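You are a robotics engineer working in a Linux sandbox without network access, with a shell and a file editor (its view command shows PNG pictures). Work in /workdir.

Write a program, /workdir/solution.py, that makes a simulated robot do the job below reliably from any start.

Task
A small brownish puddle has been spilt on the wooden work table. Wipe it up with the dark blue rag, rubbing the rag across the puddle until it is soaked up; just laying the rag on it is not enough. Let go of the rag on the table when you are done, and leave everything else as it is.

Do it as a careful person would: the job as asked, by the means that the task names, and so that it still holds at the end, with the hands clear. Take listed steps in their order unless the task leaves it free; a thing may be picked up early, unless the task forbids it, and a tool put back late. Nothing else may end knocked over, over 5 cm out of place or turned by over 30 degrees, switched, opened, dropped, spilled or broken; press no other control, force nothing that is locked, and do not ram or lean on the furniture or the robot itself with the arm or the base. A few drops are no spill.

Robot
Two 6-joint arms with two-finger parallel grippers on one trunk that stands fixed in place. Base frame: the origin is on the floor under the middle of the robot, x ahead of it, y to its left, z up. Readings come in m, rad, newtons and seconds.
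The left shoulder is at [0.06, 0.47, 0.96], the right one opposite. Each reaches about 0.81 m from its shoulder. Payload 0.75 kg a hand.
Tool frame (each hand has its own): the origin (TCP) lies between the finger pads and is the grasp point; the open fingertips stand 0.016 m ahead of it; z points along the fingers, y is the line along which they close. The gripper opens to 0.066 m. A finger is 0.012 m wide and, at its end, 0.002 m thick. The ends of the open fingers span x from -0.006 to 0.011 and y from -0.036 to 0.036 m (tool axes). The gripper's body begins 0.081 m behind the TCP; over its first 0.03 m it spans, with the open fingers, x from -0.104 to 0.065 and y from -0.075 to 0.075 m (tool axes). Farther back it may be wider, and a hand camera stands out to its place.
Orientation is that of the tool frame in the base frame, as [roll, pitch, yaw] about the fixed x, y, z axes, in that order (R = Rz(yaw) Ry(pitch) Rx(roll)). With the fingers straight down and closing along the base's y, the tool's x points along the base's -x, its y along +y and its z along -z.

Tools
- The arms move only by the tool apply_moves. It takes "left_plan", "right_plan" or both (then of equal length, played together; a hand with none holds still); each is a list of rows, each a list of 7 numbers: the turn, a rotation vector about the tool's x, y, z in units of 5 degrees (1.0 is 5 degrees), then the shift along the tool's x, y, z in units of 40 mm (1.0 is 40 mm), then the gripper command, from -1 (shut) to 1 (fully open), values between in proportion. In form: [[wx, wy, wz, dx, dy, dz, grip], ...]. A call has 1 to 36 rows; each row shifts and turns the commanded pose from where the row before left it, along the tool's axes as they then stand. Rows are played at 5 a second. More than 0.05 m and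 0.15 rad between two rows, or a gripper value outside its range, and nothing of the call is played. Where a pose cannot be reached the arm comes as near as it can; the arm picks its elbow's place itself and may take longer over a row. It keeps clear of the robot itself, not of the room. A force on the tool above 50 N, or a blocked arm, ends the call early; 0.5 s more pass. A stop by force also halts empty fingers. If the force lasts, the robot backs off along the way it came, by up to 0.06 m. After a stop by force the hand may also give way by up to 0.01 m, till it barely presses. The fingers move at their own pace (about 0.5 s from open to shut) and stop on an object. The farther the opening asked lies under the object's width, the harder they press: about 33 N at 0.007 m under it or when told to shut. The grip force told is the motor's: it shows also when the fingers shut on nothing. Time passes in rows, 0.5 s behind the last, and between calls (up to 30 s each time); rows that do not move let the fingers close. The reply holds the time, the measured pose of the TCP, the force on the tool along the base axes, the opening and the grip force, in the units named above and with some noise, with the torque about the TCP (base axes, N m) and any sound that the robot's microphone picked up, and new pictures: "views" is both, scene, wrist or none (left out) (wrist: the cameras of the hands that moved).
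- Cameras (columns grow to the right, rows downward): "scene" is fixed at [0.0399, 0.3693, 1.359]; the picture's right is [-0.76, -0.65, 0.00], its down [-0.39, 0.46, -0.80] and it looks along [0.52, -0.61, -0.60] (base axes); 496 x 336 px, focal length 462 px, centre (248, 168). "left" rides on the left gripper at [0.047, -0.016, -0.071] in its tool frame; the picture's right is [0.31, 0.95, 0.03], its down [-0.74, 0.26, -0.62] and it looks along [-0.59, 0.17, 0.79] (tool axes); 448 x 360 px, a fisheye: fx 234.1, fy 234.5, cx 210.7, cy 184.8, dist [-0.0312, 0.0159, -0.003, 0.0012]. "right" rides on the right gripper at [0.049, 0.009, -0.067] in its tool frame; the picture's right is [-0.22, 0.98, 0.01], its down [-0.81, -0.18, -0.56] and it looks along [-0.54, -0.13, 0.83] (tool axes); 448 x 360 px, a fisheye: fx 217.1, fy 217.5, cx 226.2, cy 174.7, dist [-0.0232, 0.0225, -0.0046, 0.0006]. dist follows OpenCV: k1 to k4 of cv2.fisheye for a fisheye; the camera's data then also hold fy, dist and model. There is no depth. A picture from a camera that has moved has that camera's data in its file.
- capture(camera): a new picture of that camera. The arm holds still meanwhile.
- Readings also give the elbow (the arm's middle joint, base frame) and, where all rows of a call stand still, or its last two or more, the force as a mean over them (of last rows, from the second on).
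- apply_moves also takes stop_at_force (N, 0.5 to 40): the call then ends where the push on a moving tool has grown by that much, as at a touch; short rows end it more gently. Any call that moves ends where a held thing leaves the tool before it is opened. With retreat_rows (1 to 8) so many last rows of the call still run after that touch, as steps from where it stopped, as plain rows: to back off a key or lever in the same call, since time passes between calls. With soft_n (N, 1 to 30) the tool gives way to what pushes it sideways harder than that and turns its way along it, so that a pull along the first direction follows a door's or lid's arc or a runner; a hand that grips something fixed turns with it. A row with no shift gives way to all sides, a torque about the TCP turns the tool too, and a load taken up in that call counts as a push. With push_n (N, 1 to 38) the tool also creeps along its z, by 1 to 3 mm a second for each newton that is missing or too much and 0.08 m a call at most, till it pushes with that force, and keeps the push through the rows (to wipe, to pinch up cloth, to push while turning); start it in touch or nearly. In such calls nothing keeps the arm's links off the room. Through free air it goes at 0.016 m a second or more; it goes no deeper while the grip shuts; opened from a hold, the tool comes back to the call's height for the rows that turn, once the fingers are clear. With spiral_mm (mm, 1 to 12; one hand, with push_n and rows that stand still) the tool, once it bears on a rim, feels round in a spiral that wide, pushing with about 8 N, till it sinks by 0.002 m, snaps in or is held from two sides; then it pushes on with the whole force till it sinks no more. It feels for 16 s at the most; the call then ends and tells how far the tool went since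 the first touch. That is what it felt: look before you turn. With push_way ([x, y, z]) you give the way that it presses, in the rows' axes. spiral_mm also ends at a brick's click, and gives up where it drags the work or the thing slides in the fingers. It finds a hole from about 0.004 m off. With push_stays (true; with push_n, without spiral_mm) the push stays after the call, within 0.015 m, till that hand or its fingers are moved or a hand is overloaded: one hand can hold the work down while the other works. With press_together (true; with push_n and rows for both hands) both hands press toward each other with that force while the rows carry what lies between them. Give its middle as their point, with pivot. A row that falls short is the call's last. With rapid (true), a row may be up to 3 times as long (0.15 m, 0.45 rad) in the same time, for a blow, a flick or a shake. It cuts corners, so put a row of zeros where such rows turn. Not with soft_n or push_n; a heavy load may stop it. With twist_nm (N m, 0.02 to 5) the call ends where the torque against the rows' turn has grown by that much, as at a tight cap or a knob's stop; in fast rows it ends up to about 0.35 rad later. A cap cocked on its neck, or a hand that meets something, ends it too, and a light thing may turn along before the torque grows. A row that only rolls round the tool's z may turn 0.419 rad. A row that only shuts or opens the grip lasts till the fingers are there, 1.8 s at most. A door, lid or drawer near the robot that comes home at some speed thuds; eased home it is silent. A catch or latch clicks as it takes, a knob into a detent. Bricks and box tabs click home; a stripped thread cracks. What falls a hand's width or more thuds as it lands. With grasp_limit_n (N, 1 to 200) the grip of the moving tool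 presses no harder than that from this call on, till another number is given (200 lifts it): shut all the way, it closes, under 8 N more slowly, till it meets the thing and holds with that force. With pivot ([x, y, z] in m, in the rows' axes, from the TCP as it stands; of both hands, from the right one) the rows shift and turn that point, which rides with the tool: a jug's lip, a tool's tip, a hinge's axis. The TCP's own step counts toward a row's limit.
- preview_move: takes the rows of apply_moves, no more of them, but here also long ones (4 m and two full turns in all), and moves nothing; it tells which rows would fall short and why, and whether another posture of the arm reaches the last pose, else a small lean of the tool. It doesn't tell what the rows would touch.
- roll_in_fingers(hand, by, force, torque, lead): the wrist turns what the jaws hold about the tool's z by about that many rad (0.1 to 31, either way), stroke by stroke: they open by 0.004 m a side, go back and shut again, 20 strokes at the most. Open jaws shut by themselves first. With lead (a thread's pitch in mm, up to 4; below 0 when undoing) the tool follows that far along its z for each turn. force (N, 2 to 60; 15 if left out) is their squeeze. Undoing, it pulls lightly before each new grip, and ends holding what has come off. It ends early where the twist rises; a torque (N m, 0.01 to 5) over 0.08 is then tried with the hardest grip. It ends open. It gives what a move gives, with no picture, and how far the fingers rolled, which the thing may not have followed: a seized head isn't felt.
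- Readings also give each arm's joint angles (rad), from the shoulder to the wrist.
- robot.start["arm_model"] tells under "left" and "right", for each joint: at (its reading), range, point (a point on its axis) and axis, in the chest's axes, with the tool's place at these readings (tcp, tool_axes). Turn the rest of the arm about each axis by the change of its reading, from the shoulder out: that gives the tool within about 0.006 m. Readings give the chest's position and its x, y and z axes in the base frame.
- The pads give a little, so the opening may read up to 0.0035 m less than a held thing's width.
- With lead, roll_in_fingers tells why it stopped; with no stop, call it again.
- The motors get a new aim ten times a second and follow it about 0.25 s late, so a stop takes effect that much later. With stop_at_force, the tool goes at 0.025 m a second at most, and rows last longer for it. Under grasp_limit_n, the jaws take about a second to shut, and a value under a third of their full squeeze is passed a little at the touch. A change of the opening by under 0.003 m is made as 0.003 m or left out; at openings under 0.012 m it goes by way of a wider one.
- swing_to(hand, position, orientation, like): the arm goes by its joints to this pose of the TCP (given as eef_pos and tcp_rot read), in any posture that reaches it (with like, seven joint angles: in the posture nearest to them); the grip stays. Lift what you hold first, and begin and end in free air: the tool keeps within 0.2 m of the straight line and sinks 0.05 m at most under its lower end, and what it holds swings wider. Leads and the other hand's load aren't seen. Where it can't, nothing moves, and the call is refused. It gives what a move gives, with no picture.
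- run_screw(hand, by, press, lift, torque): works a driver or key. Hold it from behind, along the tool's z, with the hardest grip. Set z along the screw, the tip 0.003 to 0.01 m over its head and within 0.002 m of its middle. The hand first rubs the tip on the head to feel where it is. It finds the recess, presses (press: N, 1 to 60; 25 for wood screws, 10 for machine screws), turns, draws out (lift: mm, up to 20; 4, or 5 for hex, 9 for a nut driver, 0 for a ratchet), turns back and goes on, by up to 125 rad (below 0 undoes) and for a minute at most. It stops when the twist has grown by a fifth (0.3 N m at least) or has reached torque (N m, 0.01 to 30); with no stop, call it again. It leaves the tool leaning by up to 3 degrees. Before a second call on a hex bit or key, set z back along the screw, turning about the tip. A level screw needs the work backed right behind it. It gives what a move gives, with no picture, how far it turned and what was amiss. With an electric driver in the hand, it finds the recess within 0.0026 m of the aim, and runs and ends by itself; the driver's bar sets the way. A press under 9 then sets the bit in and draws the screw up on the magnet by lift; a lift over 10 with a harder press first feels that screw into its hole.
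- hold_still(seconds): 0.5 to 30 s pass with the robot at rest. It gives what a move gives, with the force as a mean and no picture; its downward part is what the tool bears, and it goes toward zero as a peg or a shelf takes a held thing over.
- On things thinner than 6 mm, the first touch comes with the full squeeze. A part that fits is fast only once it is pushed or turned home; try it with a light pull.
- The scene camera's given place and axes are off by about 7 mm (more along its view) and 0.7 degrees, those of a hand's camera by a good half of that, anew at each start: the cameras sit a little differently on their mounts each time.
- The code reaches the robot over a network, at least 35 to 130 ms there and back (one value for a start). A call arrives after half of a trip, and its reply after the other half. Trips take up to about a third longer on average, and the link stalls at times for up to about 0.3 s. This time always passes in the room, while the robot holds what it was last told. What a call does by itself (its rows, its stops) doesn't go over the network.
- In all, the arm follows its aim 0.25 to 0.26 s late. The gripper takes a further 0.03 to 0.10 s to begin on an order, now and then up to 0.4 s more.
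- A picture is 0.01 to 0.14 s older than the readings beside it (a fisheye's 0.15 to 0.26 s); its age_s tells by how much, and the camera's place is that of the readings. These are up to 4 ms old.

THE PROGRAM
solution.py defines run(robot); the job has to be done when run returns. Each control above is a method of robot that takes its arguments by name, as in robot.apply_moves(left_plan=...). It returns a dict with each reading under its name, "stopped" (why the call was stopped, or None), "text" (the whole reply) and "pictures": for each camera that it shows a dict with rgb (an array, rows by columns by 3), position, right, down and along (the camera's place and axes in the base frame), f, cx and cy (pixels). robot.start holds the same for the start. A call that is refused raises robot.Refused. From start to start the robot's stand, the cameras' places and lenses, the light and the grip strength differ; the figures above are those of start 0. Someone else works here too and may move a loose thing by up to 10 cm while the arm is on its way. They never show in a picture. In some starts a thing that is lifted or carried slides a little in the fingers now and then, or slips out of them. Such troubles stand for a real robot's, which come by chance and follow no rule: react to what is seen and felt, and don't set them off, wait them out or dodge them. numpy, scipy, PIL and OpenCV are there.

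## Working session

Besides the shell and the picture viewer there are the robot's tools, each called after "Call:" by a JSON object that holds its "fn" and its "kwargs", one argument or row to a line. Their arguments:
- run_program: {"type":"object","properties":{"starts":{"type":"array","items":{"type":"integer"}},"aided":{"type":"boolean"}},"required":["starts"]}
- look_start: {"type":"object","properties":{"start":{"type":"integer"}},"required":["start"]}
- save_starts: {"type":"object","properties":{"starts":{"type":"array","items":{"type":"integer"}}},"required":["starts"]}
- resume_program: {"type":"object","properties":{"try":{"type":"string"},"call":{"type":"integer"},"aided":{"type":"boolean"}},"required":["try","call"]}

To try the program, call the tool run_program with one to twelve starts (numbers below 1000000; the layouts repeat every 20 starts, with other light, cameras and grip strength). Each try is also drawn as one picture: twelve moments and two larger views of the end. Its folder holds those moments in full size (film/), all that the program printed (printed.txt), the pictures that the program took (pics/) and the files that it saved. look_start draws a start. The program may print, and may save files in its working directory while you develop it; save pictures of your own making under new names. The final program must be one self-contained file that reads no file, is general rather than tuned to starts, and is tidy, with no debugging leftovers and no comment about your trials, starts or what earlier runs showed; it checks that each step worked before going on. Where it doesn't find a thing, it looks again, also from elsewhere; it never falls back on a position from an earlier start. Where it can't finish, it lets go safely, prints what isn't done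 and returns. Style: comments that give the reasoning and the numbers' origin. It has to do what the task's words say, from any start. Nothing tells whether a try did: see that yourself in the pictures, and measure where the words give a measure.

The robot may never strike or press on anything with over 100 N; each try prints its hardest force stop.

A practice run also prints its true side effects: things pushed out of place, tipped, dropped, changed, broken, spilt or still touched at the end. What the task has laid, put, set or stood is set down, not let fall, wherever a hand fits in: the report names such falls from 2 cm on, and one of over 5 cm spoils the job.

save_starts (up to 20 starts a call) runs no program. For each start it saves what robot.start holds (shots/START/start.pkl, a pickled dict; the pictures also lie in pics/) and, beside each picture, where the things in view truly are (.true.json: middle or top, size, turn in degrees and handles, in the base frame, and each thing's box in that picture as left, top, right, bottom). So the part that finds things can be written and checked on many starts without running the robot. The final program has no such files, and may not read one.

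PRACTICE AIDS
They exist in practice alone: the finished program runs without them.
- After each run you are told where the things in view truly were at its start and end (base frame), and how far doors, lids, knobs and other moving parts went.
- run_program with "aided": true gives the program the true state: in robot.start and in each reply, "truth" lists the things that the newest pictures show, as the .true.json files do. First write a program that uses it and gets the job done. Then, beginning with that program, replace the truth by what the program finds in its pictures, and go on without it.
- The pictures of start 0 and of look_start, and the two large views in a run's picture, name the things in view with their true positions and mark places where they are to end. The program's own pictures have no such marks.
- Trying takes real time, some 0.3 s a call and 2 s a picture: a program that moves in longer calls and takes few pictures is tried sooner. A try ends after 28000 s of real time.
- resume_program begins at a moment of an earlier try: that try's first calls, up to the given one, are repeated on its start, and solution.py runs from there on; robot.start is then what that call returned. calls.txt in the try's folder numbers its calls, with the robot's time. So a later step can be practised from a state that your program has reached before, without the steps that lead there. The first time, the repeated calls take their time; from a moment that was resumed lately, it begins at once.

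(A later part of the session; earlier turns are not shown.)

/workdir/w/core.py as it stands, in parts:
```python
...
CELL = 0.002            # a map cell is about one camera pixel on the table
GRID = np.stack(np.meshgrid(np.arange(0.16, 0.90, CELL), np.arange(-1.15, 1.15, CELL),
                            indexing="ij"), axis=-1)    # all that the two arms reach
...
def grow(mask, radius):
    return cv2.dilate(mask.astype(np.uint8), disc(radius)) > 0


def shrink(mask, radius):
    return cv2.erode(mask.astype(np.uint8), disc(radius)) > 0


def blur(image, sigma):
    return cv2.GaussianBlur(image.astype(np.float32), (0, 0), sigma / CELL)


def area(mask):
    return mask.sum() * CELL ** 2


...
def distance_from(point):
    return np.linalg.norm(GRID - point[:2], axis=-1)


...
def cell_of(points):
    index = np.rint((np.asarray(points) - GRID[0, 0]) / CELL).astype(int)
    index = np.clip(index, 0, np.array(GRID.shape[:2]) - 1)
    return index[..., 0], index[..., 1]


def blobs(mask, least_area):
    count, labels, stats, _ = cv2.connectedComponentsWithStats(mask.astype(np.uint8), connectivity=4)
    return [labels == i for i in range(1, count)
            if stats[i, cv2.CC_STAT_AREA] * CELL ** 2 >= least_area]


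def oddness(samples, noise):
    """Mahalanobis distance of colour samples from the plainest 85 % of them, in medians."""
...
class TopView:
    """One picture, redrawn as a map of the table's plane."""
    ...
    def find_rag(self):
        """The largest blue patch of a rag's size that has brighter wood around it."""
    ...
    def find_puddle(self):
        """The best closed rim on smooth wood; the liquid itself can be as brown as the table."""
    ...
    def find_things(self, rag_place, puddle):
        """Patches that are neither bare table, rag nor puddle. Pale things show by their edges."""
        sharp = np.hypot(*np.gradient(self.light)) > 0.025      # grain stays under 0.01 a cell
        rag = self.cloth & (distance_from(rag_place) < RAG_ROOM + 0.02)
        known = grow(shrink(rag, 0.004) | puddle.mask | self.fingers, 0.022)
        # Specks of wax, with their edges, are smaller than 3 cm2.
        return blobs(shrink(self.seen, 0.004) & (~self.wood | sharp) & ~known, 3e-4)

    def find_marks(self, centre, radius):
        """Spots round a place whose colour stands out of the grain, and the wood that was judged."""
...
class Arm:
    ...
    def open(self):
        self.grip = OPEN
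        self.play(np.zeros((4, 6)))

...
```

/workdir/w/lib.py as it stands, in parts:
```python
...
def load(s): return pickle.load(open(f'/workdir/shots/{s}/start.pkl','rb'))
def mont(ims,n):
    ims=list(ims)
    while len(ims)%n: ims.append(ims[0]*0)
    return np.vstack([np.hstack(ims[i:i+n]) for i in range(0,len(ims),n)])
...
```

```bash
cd /workdir/w && cat ba.py; cut -c1-200 ../runs/009_start13/log.txt; grep -n "wet_spots\|free_place\|take_rag\|rag_shift" ../runs/009_start{14,11,22}/log.txt | cut -c1-200
```

```text
import sys,glob,pickle
from lib import ortho,mont
from core import *
ims=[]
for r in sorted(sum([glob.glob(f'/workdir/runs/{a}*') for a in sys.argv[1:]],[])):
    K=pickle.load(open(r+'/keep.pkl','rb'))
    for k in K[1:]:
        h=list(k['pictures'])[0]
        p=TopView(k,h,0.74).find_puddle()
        if p and p.score>0.8: break
    last=[q for q in K[1:] if 'scene' not in q['pictures']][-1]
    row=[k['pictures'][h],list(last['pictures'].values())[0]]
    for i,q in enumerate(row+row[1:]):
        im=ortho(q,p.centre,0.74,0.17,0.001)[:,:,::-1].copy()
        if i==2:
            l=np.log(cv2.GaussianBlur(im,(0,0),1.2)+4.);l=l-np.median(l[70:270,70:270].reshape(-1,3),0);m=l.mean(2,keepdims=True)
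            im=(128+500*m+1500*(l-m)).clip(0,255).astype('u1')
        cv2.putText(im,r.split('/')[-1],(5,20),0,0.6,(0,255,0),2);ims.append(im)
cv2.imwrite('o.png',mont(ims,6 if len(ims)>9 else 3))
  find_rag -> S(scene 0.96 [ 0.496 -0.09 ] 177)
  find_rag -> S(left 0.65 [ 0.478 -0.061] 142)
  find_rag -> S(right 0.40 [ 0.505 -0.108] 100)
  locate_rag -> [ 0.496 -0.09 ]
  find_puddle -> S(scene 0.81 [ 0.533 -0.499] 36)
  find_puddle -> S(left 0.71 [0.803 0.186] 47)
  find_puddle -> S(right 0.57 [ 0.409 -0.514] 34)
r t6.0 n19 pushNone [0.5016, -0.4739, 0.94] [3.131, -0.009, 3.133] F[-15.1, -0.3, -1.2] w0.0659   
r t6.9 n2 pushNone [0.5016, -0.4738, 0.94] [3.131, -0.009, 3.133] F[-15.3, 1.4, -1.4] w0.0659   PIC1
  find_puddle -> S(right 0.53 [ 0.529 -0.672] 35)
l t9.8 n10 pushNone [0.4443, 0.0735, 0.9427] [3.14, 0.002, 2.348] F[-21.5, 24.5, -8.0] w0.0659   
l t10.8 n2 pushNone [0.4444, 0.0734, 0.9427] [3.14, 0.002, 2.348] F[-22.5, 24.7, -7.3] w0.0659   PIC2
  find_puddle -> S(left 1.02 [0.508 0.115] 52)
l t12.6 n4 pushNone [0.4669, 0.1081, 0.9228] [3.14, -0.033, 2.411] F[23.7, -22.4, 2.8] w0.0659   
l t13.6 n2 pushNone [0.468, 0.1128, 0.9382] [3.138, 0.002, 2.417] F[25.0, -23.6, 3.7] w0.0659   
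l t14.6 n2 pushNone [0.468, 0.1128, 0.9381] [3.138, 0.002, 2.417] F[25.0, -23.3, 4.6] w0.0659   PIC3
  find_puddle -> S(left 0.96 [0.505 0.116] 52)
  locate_puddle -> [S(left 0.96 [0.505 0.116] 52)]
r t17.5 n10 pushNone [0.3354, -0.4706, 1.0154] [3.133, 0.0, 3.138] F[13.1, -1.2, 1.2] w0.0659   
l t19.5 n7 pushNone [0.3806, 0.0214, 0.9593] [3.133, 0.031, 2.192] F[-18.0, 26.3, -8.2] w0.0659   
l t20.7 n2 pushNone [0.3786, 0.0185, 0.9405] [3.142, -0.002, 2.187] F[-19.1, 27.5, -8.3] w0.0659   
l t21.7 n2 pushNone [0.3786, 0.0185, 0.9405] [3.142, -0.002, 2.187] F[-18.5, 27.5, -6.9] w0.0659   PIC4
  find_rag -> S(left 0.98 [ 0.506 -0.078] 178)
  pinch_place -> [ 0.5  -0.07]
l t24.4 n10 pushNone [0.4958, -0.0732, 0.8137] [-3.133, 0.611, 2.25] F[-20.9, 24.8, 4.6] w0.0659   
l t25.4 n2 pushNone [0.4958, -0.0733, 0.8138] [-3.133, 0.611, 2.25] F[-20.5, 24.9, 3.6] w0.0659   PIC5
  rag_shift -> [[-0.012 -0.006] 0.99468637]
l t27.8 n8 push7.0 [0.4972, -0.0743, 0.791] [-3.138, 0.62, 2.246] F[-13.6, 16.2, 4.9] w0.0559   
l t30.0 n8 push7.0 [0.4966, -0.0738, 0.7646] [-3.138, 0.616, 2.246] F[-19.3, 24.0, 7.2] w0.0559   
l t32.2 n8 push7.0 [0.4996, -0.0774, 0.7564] [-3.141, 0.639, 2.243] F[-19.7, 23.4, 12.2] w0.0559   
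l t34.4 n8 push7.0 [0.5002, -0.078, 0.7563] [3.142, 0.642, 2.243] F[-19.8, 23.2, 12.7] w0.0559   
l t37.2 n6 push7.0 [0.5043, -0.0779, 0.7547] [-3.141, 0.651, 2.25] F[-17.3, 23.5, 14.6] w0.0074   
  take_rag -> True
l t41.1 n17 push4.0 [0.504, 0.0977, 0.7528] [-3.126, 0.216, 2.244] F[15.2, -18.3, 8.8] w0.007   
l t46.3 n23 push4.0 [0.5136, 0.1116, 0.754] [-3.141, 0.178, 2.257] F[-17.9, 17.5, 10.1] w0.0056   
  free_place -> [ 0.5   -0.074]
l t50.1 n16 push1.0 [0.4937, -0.0737, 0.7576] [3.138, 0.642, 2.25] F[-18.3, 25.1, 8.5] w0.0044   
l t51.9 n4 pushNone [0.4892, -0.079, 0.7581] [-3.138, 0.648, 2.25] F[-9.6, 11.8, 7.2] w0.0655   
l t53.5 n5 pushNone [0.4848, -0.0728, 0.8053] [3.14, 0.593, 2.245] F[3.2, -3.9, -8.2] w0.0655   
l t54.7 n3 pushNone [0.4898, -0.0795, 0.8486] [-3.134, 0.658, 2.253] F[19.0, -26.7, -4.8] w0.0655   
l t57.1 n9 pushNone [0.3867, 0.0223, 0.9321] [3.14, 0.005, 2.201] F[6.0, -7.7, -5.2] w0.0655   
l t58.1 n2 pushNone [0.3866, 0.0223, 0.9331] [3.14, 0.007, 2.201] F[8.1, -9.8, -5.2] w0.0655   PIC6
  find_rag -> S(left 0.78 [ 0.515 -0.065] 151)
l t60.1 n7 pushNone [0.4659, 0.1083, 0.9364] [-3.131, 0.004, 2.417] F[10.3, -9.3, -3.8] w0.0655   
l t61.1 n2 pushNone [0.4659, 0.1083, 0.9364] [-3.131, 0.004, 2.417] F[9.6, -9.0, -2.5] w0.0655   PIC7
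  wet_spots -> pts38 [ 0.013 -0.097]
l t63.1 n6 pushNone [0.4, 0.032, 0.953] [3.136, 0.037, 2.229] F[-19.3, 27.1, -7.6] w0.0655   
l t64.1 n2 pushNone [0.3992, 0.0307, 0.933] [3.138, -0.005, 2.229] F[-19.4, 27.2, -6.5] w0.0655   
l t65.1 n2 pushNone [0.3993, 0.0307, 0.933] [3.138, -0.005, 2.229] F[-20.8, 26.8, -7.5] w0.0655   PIC8
  find_rag -> S(left 0.75 [ 0.513 -0.065] 146)
  pinch_place -> [ 0.506 -0.058]
l t67.8 n10 pushNone [0.5012, -0.0607, 0.8072] [3.138, 0.579, 2.26] F[-20.7, 24.5, 4.4] w0.0655   
l t68.7 n2 pushNone [0.5013, -0.0608, 0.807] [3.138, 0.579, 2.26] F[-20.6, 24.2, 3.9] w0.0655   PIC9
  rag_shift -> [[-0.008 -0.012] 0.9880197]
l t71.2 n8 push7.0 [0.5014, -0.0614, 0.7814] [3.14, 0.576, 2.264] F[-21.2, 24.4, 5.5] w0.0566   
l t73.4 n8 push7.0 [0.5018, -0.0616, 0.7574] [3.14, 0.577, 2.264] F[-20.8, 24.0, 7.4] w0.0566   
l t75.5 n8 push7.0 [0.5046, -0.0653, 0.7548] [3.14, 0.6, 2.264] F[-21.3, 25.4, 12.8] w0.0566   
l t78.5 n6 push7.0 [0.5075, -0.0671, 0.7542] [-3.136, 0.616, 2.271] F[-19.6, 23.7, 11.9] w0.0085   
  take_rag -> True
l t80.3 n4 pushNone [0.5037, -0.0705, 0.755] [-3.137, 0.618, 2.26] F[-19.3, 20.1, 13.5] w0.0651   
l t81.9 n5 pushNone [0.4987, -0.0581, 0.7898] [-3.136, 0.538, 2.265] F[1.6, -2.7, -9.1] w0.0659   
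l t83.3 n4 pushNone [0.507, -0.0681, 0.8438] [-3.141, 0.616, 2.264] F[-2.9, 4.0, -8.5] w0.0659   
r t84.7 n4 pushNone [0.3352, -0.4705, 1.0154] [3.133, 0.0, 3.138] F[11.0, -1.9, 1.1] w0.0659   
../runs/009_start14/log.txt:18:  rag_shift -> [[0.008 0.006] 0.93267715]
../runs/009_start14/log.txt:23:  take_rag -> True
../runs/009_start14/log.txt:26:  free_place -> [ 0.616 -0.742]
../runs/009_start14/log.txt:36:  wet_spots -> pts163 [-0.03   0.023]
../runs/009_start14/log.txt:44:  rag_shift -> [[0.006 0.006] 0.95594716]
../runs/009_start14/log.txt:49:  take_rag -> True
../runs/009_start14/log.txt:71:  free_place -> [ 0.616 -0.742]
../runs/009_start14/log.txt:81:  wet_spots -> pts182 [ 0.037 -0.089]
../runs/009_start14/log.txt:89:  rag_shift -> [[0.002 0.008] 0.95726585]
../runs/009_start14/log.txt:94:  take_rag -> True
../runs/009_start14/log.txt:105:  free_place -> [ 0.616 -0.742]
../runs/009_start14/log.txt:115:  wet_spots -> pts119 [ 0.038 -0.1  ]
../runs/009_start14/log.txt:123:  rag_shift -> [[0.004 0.008] 0.9745569]
../runs/009_start14/log.txt:129:  take_rag -> True
../runs/009_start14/log.txt:139:  free_place -> [ 0.616 -0.742]
../runs/009_start14/log.txt:149:  wet_spots -> pts109 [ 0.042 -0.097]
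../runs/009_start14/log.txt:157:  rag_shift -> [[0.004 0.008] 0.9764531]
../runs/009_start14/log.txt:163:  take_rag -> True
../runs/009_start14/log.txt:172:  free_place -> [ 0.616 -0.742]
../runs/009_start14/log.txt:182:  wet_spots -> pts157 [ 0.046 -0.093]
../runs/009_start11/log.txt:19:  rag_shift -> [[0.022 0.004] 0.85922134]
../runs/009_start11/log.txt:24:  take_rag -> True
../runs/009_start11/log.txt:27:  free_place -> [ 0.45  -0.114]
../runs/009_start11/log.txt:37:  wet_spots -> pts443 [-0.008  0.039]
../runs/009_start11/log.txt:45:  rag_shift -> [[0.018 0.002] 0.8466608]
../runs/009_start11/log.txt:50:  take_rag -> True
../runs/009_start11/log.txt:59:  free_place -> [ 0.45  -0.114]
../runs/009_start11/log.txt:69:  wet_spots -> pts149 [ 0.009 -0.095]
../runs/009_start11/log.txt:77:  rag_shift -> [[0.01  0.002] 0.8152551]
../runs/009_start11/log.txt:82:  take_rag -> True
../runs/009_start11/log.txt:93:  free_place -> [ 0.45  -0.114]
../runs/009_start11/log.txt:103:  wet_spots -> pts212 [ 0.01  -0.096]
../runs/009_start11/log.txt:111:  rag_shift -> [[0.012 0.002] 0.79311067]
../runs/009_start11/log.txt:116:  take_rag -> True
../runs/009_start11/log.txt:125:  free_place -> [ 0.45  -0.114]
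../runs/009_start11/log.txt:135:  wet_spots -> pts148 [ 0.01 -0.09]
../runs/009_start11/log.txt:142:  rag_shift -> [[0.014 0.006] 0.85789824]
../runs/009_start11/log.txt:148:  take_rag -> True
../runs/009_start11/log.txt:159:  free_place -> [ 0.45  -0.114]
../runs/009_start11/log.txt:169:  wet_spots -> pts101 [ 0.018 -0.093]
../runs/009_start22/log.txt:19:  rag_shift -> [[0.002 0.   ] 0.96338063]
../runs/009_start22/log.txt:25:  take_rag -> True
../runs/009_start22/log.txt:28:  free_place -> [ 0.436 -0.078]
../runs/009_start22/log.txt:38:  wet_spots -> pts128 [0.008 0.003]
../runs/009_start22/log.txt:46:  rag_shift -> [[0. 0.] 0.9697295]
../runs/009_start22/log.txt:51:  take_rag -> True
../runs/009_start22/log.txt:69:  free_place -> [ 0.418 -0.082]
../runs/009_start22/log.txt:79:  wet_spots -> pts126 [ 0.024 -0.093]
../runs/009_start22/log.txt:87:  rag_shift -> [[-0.002  0.002] 0.9817644]
../runs/009_start22/log.txt:93:  take_rag -> True
../runs/009_start22/log.txt:103:  free_place -> [ 0.42  -0.082]
../runs/009_start22/log.txt:113:  wet_spots -> pts23 [ 0.043 -0.099]
../runs/009_start22/log.txt:121:  rag_shift -> [[-0.002  0.002] 0.99269503]
../runs/009_start22/log.txt:126:  take_rag -> True
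../runs/009_start22/log.txt:135:  free_place -> [ 0.422 -0.082]
../runs/009_start22/log.txt:145:  wet_spots -> pts122 [ 0.038 -0.093]
../runs/009_start22/log.txt:153:  rag_shift -> [[-0.002  0.002] 0.9933799]
../runs/009_start22/log.txt:159:  take_rag -> True
../runs/009_start22/log.txt:168:  free_place -> [ 0.416 -0.082]
../runs/009_start22/log.txt:178:  wet_spots -> pts31 [ 0.032 -0.1  ]
```

View /workdir/runs/009_start22/film.png

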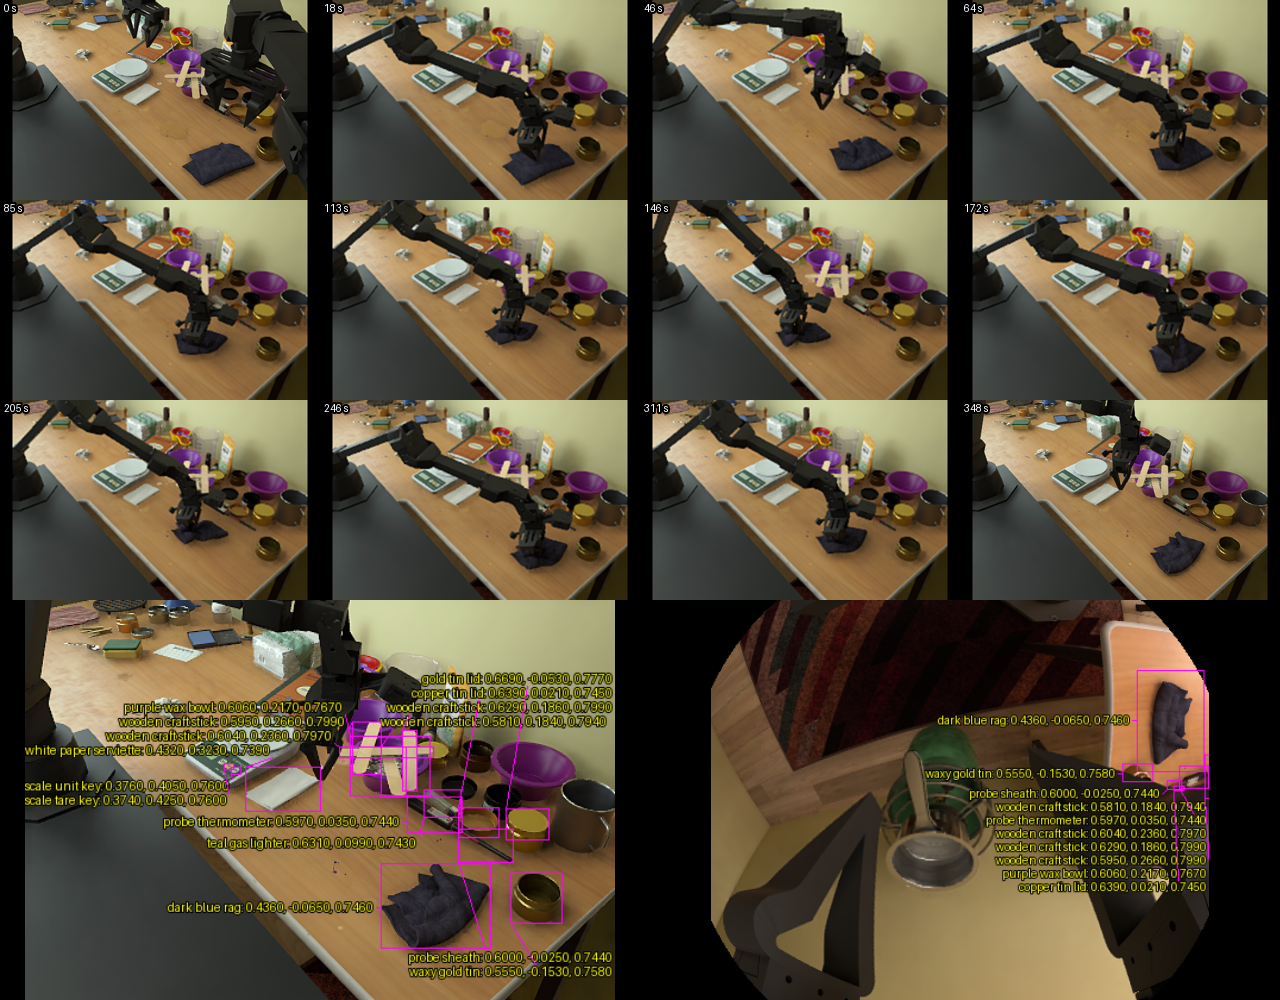

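```bash
cd /workdir/w && cat lib.py | head -60; cat > wm.py <<'E'
# show wet-check pictures with marks
import sys,glob,pickle,re
from lib import mont
from core import *
def crop(a,c,h=0.17):
    i,j=cell_of(c); n=int(h/CELL)
    a=np.pad(a,[(n,n),(n,n)]+[(0,0)]*(a.ndim-2),mode='edge')
    return a[i:i+2*n,j:j+2*n][::-1,::-1]
ims=[]
for r in sorted(sum([glob.glob(f'/workdir/runs/{a}*') for a in sys.argv[1:]],[])):
    K=pickle.load(open(r+'/keep.pkl','rb'))
    L=open(r+'/log.txt').read().split('\n'); last=None; first=None; checks=[]
    for l in L:
        m=re.search(r'PIC(\d+)',l)
        if m: last=int(m.group(1))
        if 'locate_puddle' in l: first=last
        if 'wet_spots' in l: checks.append(last)
    h=list(K[first]['pictures'])[0]
    v0=TopView(K[first],h,0.74); p=v0.find_puddle()
    rad=distance_from(p.centre)[p.mask].max()+0.07
    idx=([first]+checks+[None]*4)[:4]
    for i in idx:
        if i is None: ims.append(np.zeros((340,340,3),'u1')); continue
        v=TopView(K[i],h,0.74); marks,j=v.find_marks(p.centre,rad)
        im=(np.exp(v.colour)-4).clip(0,255).astype('u1')[:,:,::-1]
        im=cv2.resize(crop(im,p.centre).copy(),None,fx=2,fy=2)
        for m,c in ((marks,(0,0,255)),(j,(255,255,0))):
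            mm=cv2.resize(crop(m.astype('u1'),p.centre).copy(),None,fx=2,fy=2,interpolation=0)
            cv2.drawContours(im,cv2.findContours(cv2.dilate(mm,np.ones((5,5))),cv2.RETR_LIST,cv2.CHAIN_APPROX_NONE)[0],-1,c,1)
        cv2.putText(im,r.split('/')[-1]+f' {i} {area(marks)*1e4:.1f}',(5,20),0,0.6,(0,255,0),2);ims.append(im)
cv2.imwrite('o.png',mont(ims,4))
E
python3 wm.py 009
```

```text
import pickle,numpy as np,json,cv2
def project(p,P):
    d=np.asarray(P,float)-np.asarray(p['position'])
    x=d@np.asarray(p['right']);y=d@np.asarray(p['down']);z=d@np.asarray(p['along'])
    if p.get('model')=='fisheye':
        r=np.hypot(x,y)+1e-12;th=np.arctan2(r,z);k=p['dist']
        td=th*(1+k[0]*th**2+k[1]*th**4+k[2]*th**6+k[3]*th**8)
        return p['cx']+p['f']*td*x/r,p['cy']+p['fy']*td*y/r,th<1.2
    zz=np.maximum(z,1e-6)
    return p['cx']+p['f']*x/zz,p['cy']+p.get('fy',p['f'])*y/zz,z>0.01
def ortho(p,c,z,half=0.3,res=0.0015):
    n=int(2*half/res)
    a=(np.arange(n)-n/2)*res
    X,Y=np.meshgrid(c[0]-a,c[1]-a,indexing='ij')
    u,v,ok=project(p,np.stack([X,Y,X*0+z],-1))
    u[~ok]=-9
    return cv2.remap(p['rgb'],u.astype('f4'),v.astype('f4'),cv2.INTER_CUBIC)
def truth(s):
    T={}
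    for c in ['scene','left','right']:
        for t in json.load(open(f'/workdir/shots/{s}/pics/000_{c}.true.json'))['things']: T[t['name']+(str(t['centre']) if 'stick' in t['name'] and 'sticker' not in t['name'] else '')]=t
    return T
def load(s): return pickle.load(open(f'/workdir/shots/{s}/start.pkl','rb'))
def mont(ims,n):
    ims=list(ims)
    while len(ims)%n: ims.append(ims[0]*0)
    return np.vstack([np.hstack(ims[i:i+n]) for i in range(0,len(ims),n)])
def pic(path):
    p=json.load(open(path[:-4]+'.json'));p['rgb']=cv2.imread(path)[:,:,::-1].copy();return p
```

View /workdir/w/o.png

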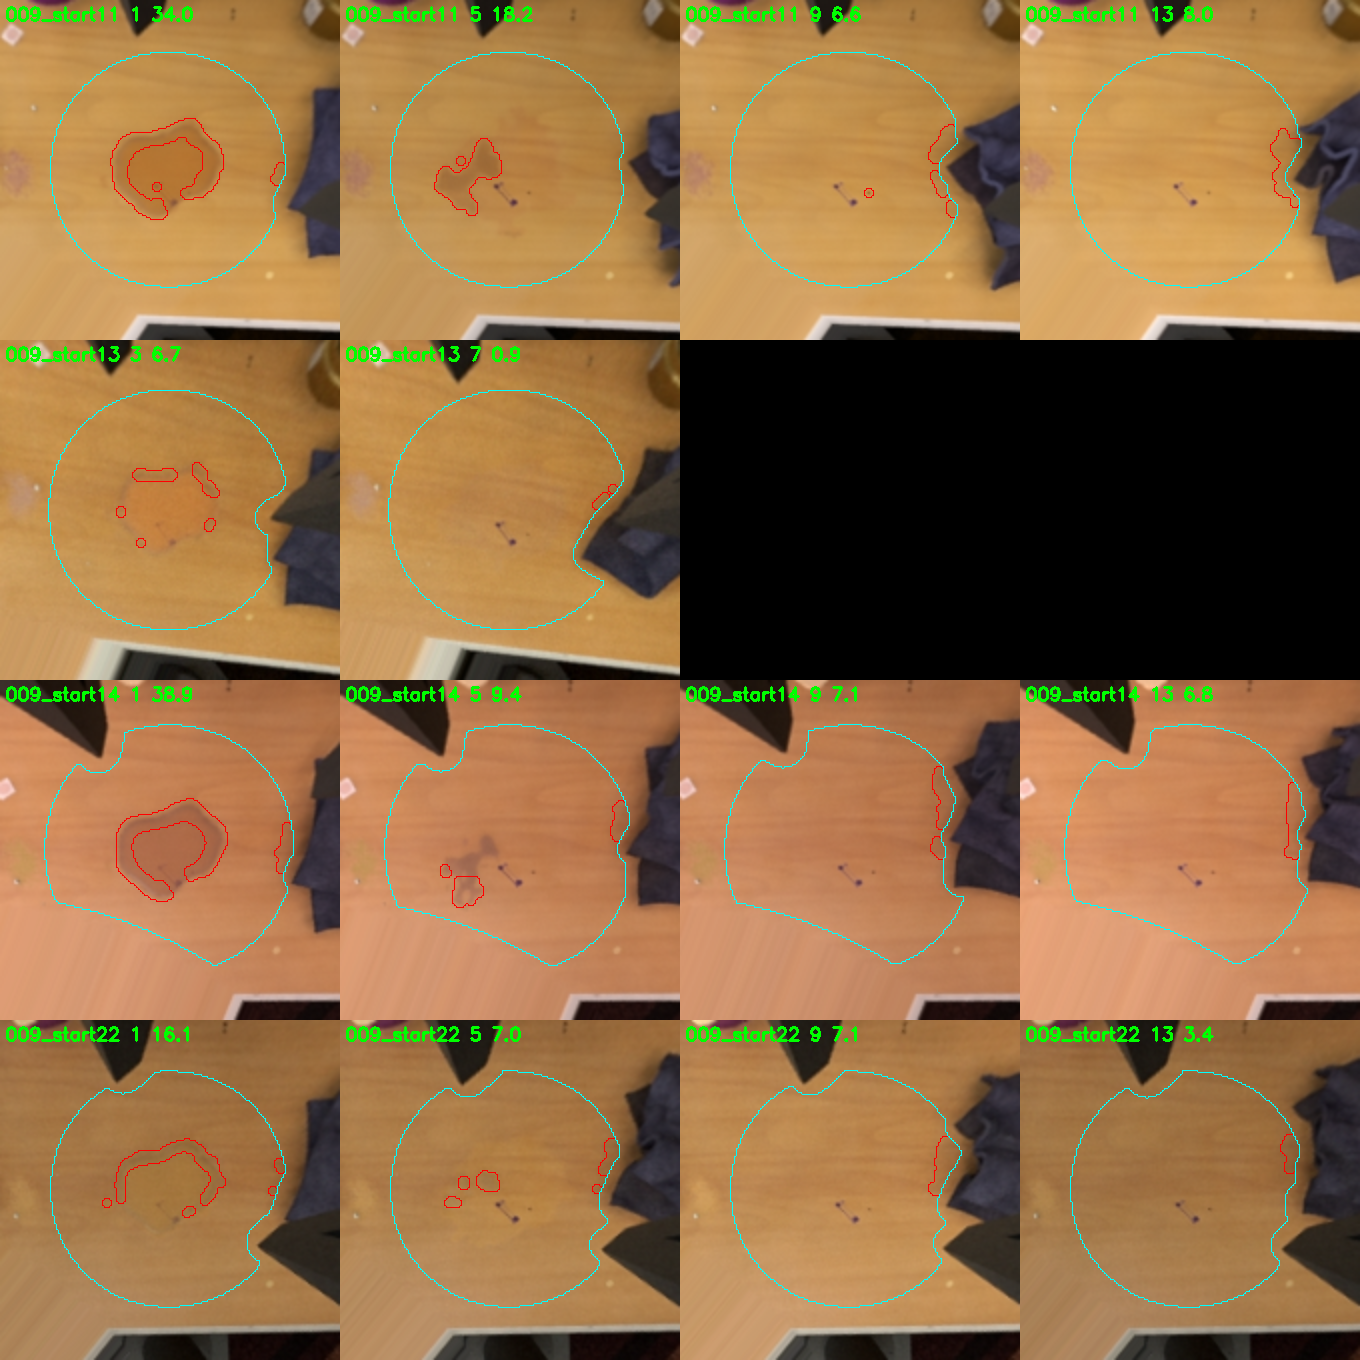

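```bash
cd /workdir/w && cat > wset.py <<'E'
import sys,glob,pickle,re
from core import *
def checks(prefixes):
    out=[]
    for r in sorted(sum([glob.glob(f'/workdir/runs/{a}*') for a in prefixes],[])):
        K=pickle.load(open(r+'/keep.pkl','rb'))
        L=open(r+'/log.txt').read().split('\n'); last=None; first=None; ch=[]
        for l in L:
            m=re.search(r'PIC(\d+)',l)
            if m: last=int(m.group(1))
            if 'locate_puddle' in l: first=last
            if 'wet_spots' in l: ch.append(last)
        if first is None: first=1
        if not ch: ch=[last]
        h=list(K[first]['pictures'])[0]
        v0=TopView(K[first],h,0.74); p=v0.find_puddle()
        out.append((r.split('/')[-1],p,[TopView(K[i],list(K[i]['pictures'])[0],0.74) for i in ch]))
    return out
def crop(a,c,h=0.15):
    i,j=cell_of(c); n=int(h/CELL)
    a=np.pad(a,[(n,n),(n,n)]+[(0,0)]*(a.ndim-2),mode='edge')
    return a[i:i+2*n,j:j+2*n][::-1,::-1].copy()
E
cat > wx.py <<'E'
from wset import *
from lib import mont
def odd(v,centre,radius,sig,near):
    top=shrink(grow(v.wood,0.006),0.006+near)&(distance_from(centre)<radius+0.03)
    judged=shrink(grow(v.wood, 0.006), 0.024) & (distance_from(centre) < radius)
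    fine=blur(v.colour,CELL); plain=top; o=np.zeros(top.shape)
    for _ in range(3):
        w=plain[...,None].astype('f4')
        tint=fine-blur(fine*w,sig)/(blur(w,sig)[...,None]+1e-9)
        o[judged]=oddness(tint[judged],0.003)
        plain=top&~grow(o>3.5,CELL)
    return o,tint
ims=[]
for name,p,vs in checks(sys.argv[1:]):
    rad=distance_from(p.centre)[p.mask].max()+0.06
    for v in vs[:2]:
        im=crop((np.exp(v.colour)-4).clip(0,255).astype('u1')[:,:,::-1],p.centre);ims.append(cv2.resize(im,None,fx=1.3,fy=1.3))
        for sig,near in ((0.015,0.006),(0.008,0.006),(0.005,0.006)):
            o,t=odd(v,p.centre,rad,sig,near)
            im=cv2.applyColorMap((crop(o,p.centre)*255/7).clip(0,255).astype('u1'),cv2.COLORMAP_JET);ims.append(cv2.resize(im,None,fx=1.3,fy=1.3))
cv2.imwrite('o.png',mont(ims,8))
E
python3 wx.py 009 007
```

```text
(no output)
```

View /workdir/w/o.png

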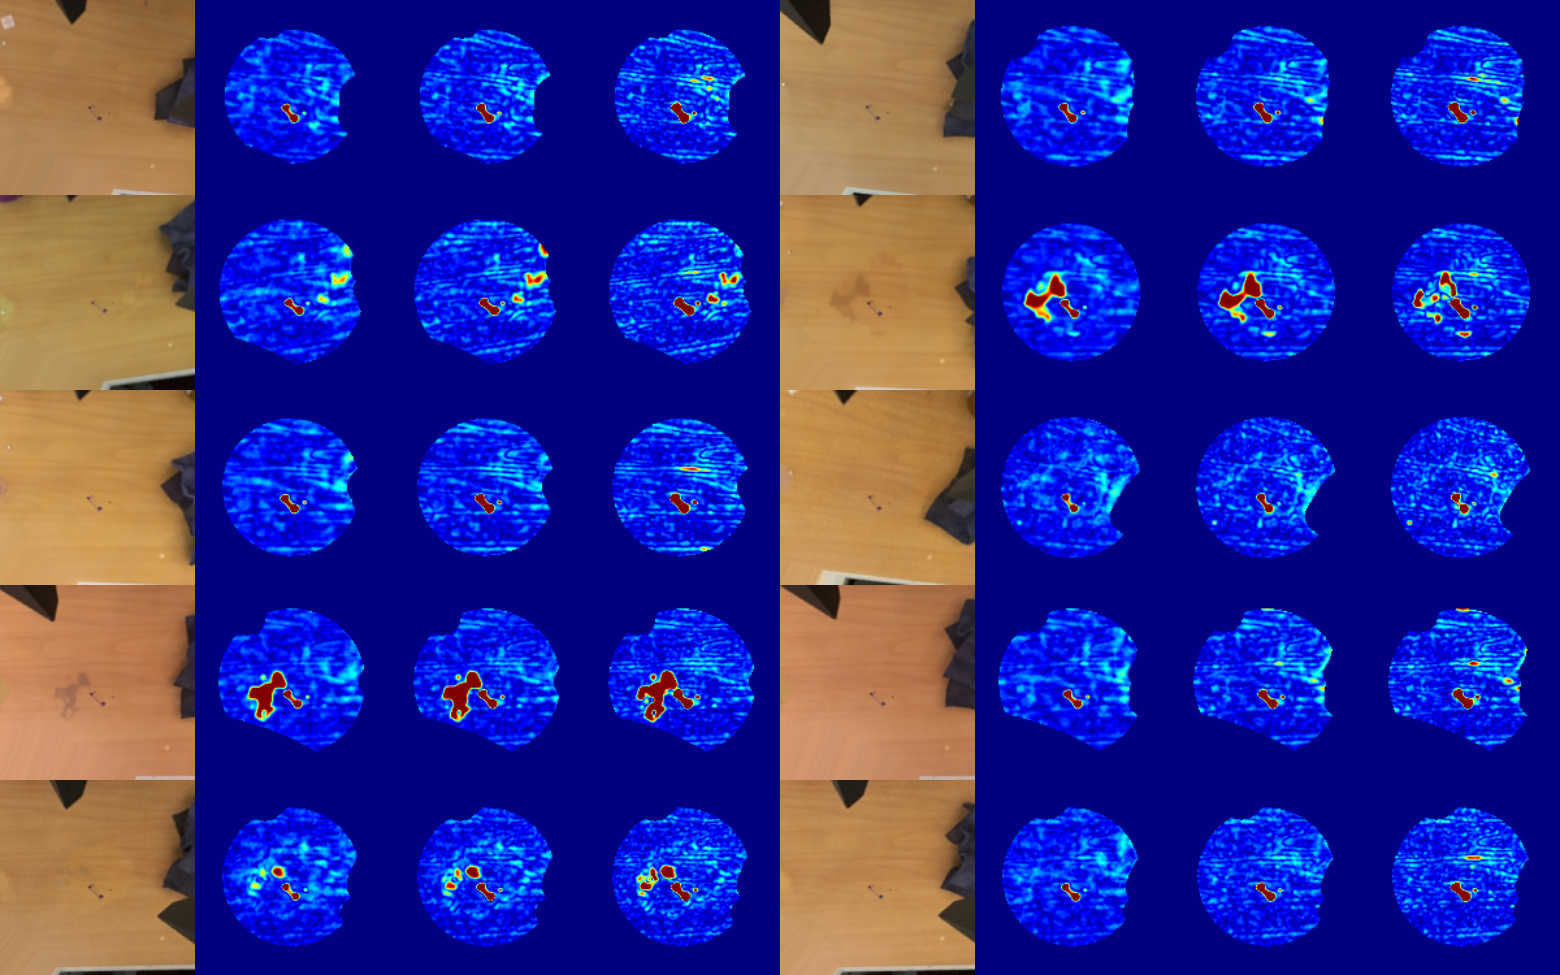

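```bash
cd /workdir/w && cat > wy.py <<'E'
from wset import *
exec(open('wx.py').read().split('ims=[]')[0])
for name,p,vs in checks(sys.argv[1:]):
    rad=distance_from(p.centre)[p.mask].max()+0.06
    for n,v in enumerate(vs[:3]):
        o,t=odd(v,p.centre,rad,0.012,0.006)
        print(name,n)
        for b in blobs(o>3.5,0.2e-4):
            print('    ',(GRID[b].mean(0)-p.centre).round(3),f'area {area(b)*1e4:.1f} peak {o[b].max():.0f} b-g {(t[b][:,2]-t[b][:,1]).max():.2f} dark {t[b].mean(1).min():.2f} g {t[b][:,1].min():.2f} r {t[b][:,0].min():.2f} purple {(t[b]@[.5,-1,.5]).max():.2f}')
E
python3 wy.py 009 007
```

```text
007_start0 0
     [-0.026  0.002] area 3.6 peak 40 b-g 0.40 dark -0.28 g -0.43 r -0.37 purple 0.23
007_start3 0
     [-0.026  0.005] area 3.9 peak 48 b-g 0.40 dark -0.32 g -0.47 r -0.43 purple 0.22
     [-0.025 -0.018] area 0.3 peak 7 b-g 0.00 dark -0.08 g -0.09 r -0.07 purple 0.00
007_start35 0
     [-0.024 -0.005] area 3.6 peak 36 b-g 0.37 dark -0.23 g -0.37 r -0.32 purple 0.21
     [-0.012 -0.048] area 1.2 peak 5 b-g 0.02 dark 0.05 g 0.05 r 0.04 purple 0.01
     [ 0.019 -0.075] area 3.4 peak 6 b-g -0.01 dark -0.03 g -0.02 r 0.00 purple -0.01
     [ 0.063 -0.086] area 1.6 peak 6 b-g 0.02 dark 0.05 g 0.05 r 0.04 purple 0.01
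009_start11 0
     [-0.007  0.039] area 18.6 peak 11 b-g 0.01 dark -0.17 g -0.18 r -0.14 purple 0.03
     [-0.025  0.002] area 3.8 peak 47 b-g 0.48 dark -0.36 g -0.56 r -0.44 purple 0.30
009_start11 1
     [-0.025  0.002] area 4.1 peak 54 b-g 0.50 dark -0.31 g -0.51 r -0.41 purple 0.30
     [-0.023 -0.021] area 0.2 peak 7 b-g -0.00 dark -0.09 g -0.09 r -0.07 purple 0.00
009_start11 2
     [-0.025  0.003] area 4.2 peak 51 b-g 0.49 dark -0.30 g -0.50 r -0.40 purple 0.30
     [ 0.02 -0.1 ] area 1.0 peak 5 b-g -0.01 dark 0.01 g 0.02 r 0.03 purple -0.00
     [ 0.044 -0.094] area 0.5 peak 5 b-g -0.01 dark 0.03 g 0.04 r 0.04 purple -0.00
009_start13 0
     [-0.025  0.002] area 3.2 peak 34 b-g 0.39 dark -0.31 g -0.47 r -0.38 purple 0.24
009_start14 0
     [-0.02   0.039] area 20.1 peak 19 b-g 0.14 dark -0.16 g -0.20 r -0.20 purple 0.07
     [-0.027 -0.001] area 3.8 peak 44 b-g 0.40 dark -0.36 g -0.52 r -0.43 purple 0.25
     [0.007 0.044] area 0.3 peak 5 b-g 0.04 dark -0.05 g -0.06 r -0.05 purple 0.03
009_start14 1
     [-0.027 -0.001] area 3.9 peak 46 b-g 0.38 dark -0.32 g -0.47 r -0.41 purple 0.22
009_start14 2
     [-0.027 -0.001] area 3.8 peak 47 b-g 0.38 dark -0.33 g -0.48 r -0.41 purple 0.22
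009_start22 0
     [-0.023  0.001] area 3.2 peak 35 b-g 0.40 dark -0.38 g -0.55 r -0.45 purple 0.25
     [-0.014  0.056] area 1.2 peak 5 b-g 0.06 dark 0.01 g 0.00 r -0.02 purple 0.01
     [0.008 0.021] area 2.7 peak 9 b-g 0.10 dark -0.05 g -0.06 r -0.09 purple 0.03
     [0.006 0.045] area 0.7 peak 5 b-g 0.04 dark -0.05 g -0.05 r -0.05 purple 0.01
009_start22 1
     [-0.024  0.001] area 3.6 peak 43 b-g 0.39 dark -0.31 g -0.46 r -0.39 purple 0.23
009_start22 2
     [-0.023  0.001] area 3.6 peak 44 b-g 0.40 dark -0.32 g -0.48 r -0.41 purple 0.23
```

```bash
cd /workdir/w && cat > sm.py <<'E'
from wset import *
from lib import mont
ims=[]
for r in sorted(sum([glob.glob(f'/workdir/runs/{a}*') for a in sys.argv[1:]],[])):
    K=pickle.load(open(r+'/keep.pkl','rb'))
    L=open(r+'/log.txt').read().split('\n')
    for l in L:
        m=re.search(r'PIC(\d+)',l)
        if m: last=int(m.group(1))
        if 'locate_puddle' in l: first=last
    h=list(K[first]['pictures'])[0]
    v0=TopView(K[first],h,0.74); p=v0.find_puddle()
    v1=TopView(K[first+1],h,0.74); rag=v1.find_rag()
    for v in (v0,v1,TopView(K[0],'scene',0.74),TopView(K[0],h,0.74)):
        im=cv2.resize(crop((np.exp(v.colour)-4).clip(0,255).astype('u1')[:,:,::-1],p.centre,0.25),None,fx=1.4,fy=1.4)
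        th=np.zeros_like(v.seen)
        for t in v.find_things(rag.centre,p): th|=t
        for m,c in ((th,(0,0,255)),(v.seen,(255,255,0)),(distance_from(p.centre)<0.068,(0,255,0))):
            mm=cv2.resize(crop(m.astype('u1'),p.centre,0.25),None,fx=1.4,fy=1.4,interpolation=0)
            cv2.drawContours(im,cv2.findContours(mm,cv2.RETR_LIST,cv2.CHAIN_APPROX_NONE)[0],-1,c,1)
        ims.append(im)
cv2.imwrite('o.png',mont(ims,4))
E
python3 sm.py 009; sed -n 50,72p ../runs/009_start22/log.txt | cut -c1-130
```

```text
l t66.9 n6 push7.0 [0.4313, -0.0792, 0.7629] [-3.14, 0.421, 2.164] F[-13.3, 17.4, 11.2] w0.0083   
  take_rag -> True
l t70.1 n13 push4.0 [0.4121, 0.0634, 0.7609] [-3.14, 0.213, 2.154] F[10.8, -16.7, 8.8] w0.0083   
l t76.8 n31 push4.0 [0.4652, 0.0234, 0.7613] [3.134, 0.182, 2.166] F[-14.6, 18.7, 9.9] w0.0083   
l t84.6 n36 push4.0 [0.4117, -0.0129, 0.7613] [3.13, 0.188, 2.17] F[17.3, -16.3, 6.1] w0.0083   
l t88.1 n15 push4.0 [0.3777, 0.1395, 0.7604] [3.138, 0.206, 2.157] F[8.5, -14.2, 9.5] w0.0083   
l t95.9 n36 push4.0 [0.423, 0.1615, 0.7607] [-3.141, 0.183, 2.161] F[-13.6, 7.6, 9.4] w0.0083   
l t96.6 n1 push4.0 [0.4341, 0.1627, 0.7607] [-3.141, 0.183, 2.161] F[-13.8, 7.0, 10.3] w0.0083   
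l t104.4 n36 push4.0 [0.4021, 0.0937, 0.7606] [3.131, 0.199, 2.169] F[14.7, -8.2, 10.6] w0.0083   
l t105.5 n3 push4.0 [0.3681, 0.0876, 0.7606] [3.131, 0.199, 2.168] F[13.6, -8.4, 9.9] w0.0083   
l t112.9 n34 push4.0 [0.4383, 0.0351, 0.7611] [-3.14, 0.183, 2.159] F[-15.7, 13.2, 10.1] w0.0083   
l t119.4 n30 push4.0 [0.4002, -0.0202, 0.7611] [3.129, 0.192, 2.171] F[17.3, -16.0, 8.0] w0.0083   
l t127.2 n36 push4.0 [0.449, 0.0161, 0.7612] [3.136, 0.181, 2.166] F[-13.6, 18.5, 9.4] w0.0083   
l t127.9 n1 push4.0 [0.4509, 0.0047, 0.7615] [3.135, 0.18, 2.166] F[-14.3, 20.6, 8.6] w0.0083   
l t135.7 n36 push4.0 [0.4084, -0.026, 0.7612] [3.133, 0.192, 2.168] F[16.6, -20.2, 7.4] w0.0083   
l t139.2 n15 push4.0 [0.3781, 0.1383, 0.7605] [3.138, 0.206, 2.159] F[8.9, -13.6, 9.3] w0.0083   
l t146.2 n32 push4.0 [0.3476, 0.1016, 0.7605] [3.14, 0.203, 2.16] F[8.0, -15.5, 9.5] w0.0083   
l t147.9 n6 push4.0 [0.4057, 0.0819, 0.7608] [3.14, 0.18, 2.161] F[-13.9, 11.8, 9.6] w0.0083   
  rub -> None
  free_place -> [ 0.418 -0.082]
l t151.4 n14 push1.0 [0.4242, -0.0762, 0.7636] [3.135, 0.398, 2.162] F[-13.2, 22.7, 7.3] w0.0083   
l t154.0 n4 pushNone [0.4246, -0.0762, 0.7652] [3.132, 0.396, 2.162] F[-5.4, 8.4, 2.1] w0.0653   
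l t155.5 n5 pushNone [0.4184, -0.0708, 0.8124] [3.134, 0.351, 2.162] F[-0.2, 1.5, -8.0] w0.0657   
```

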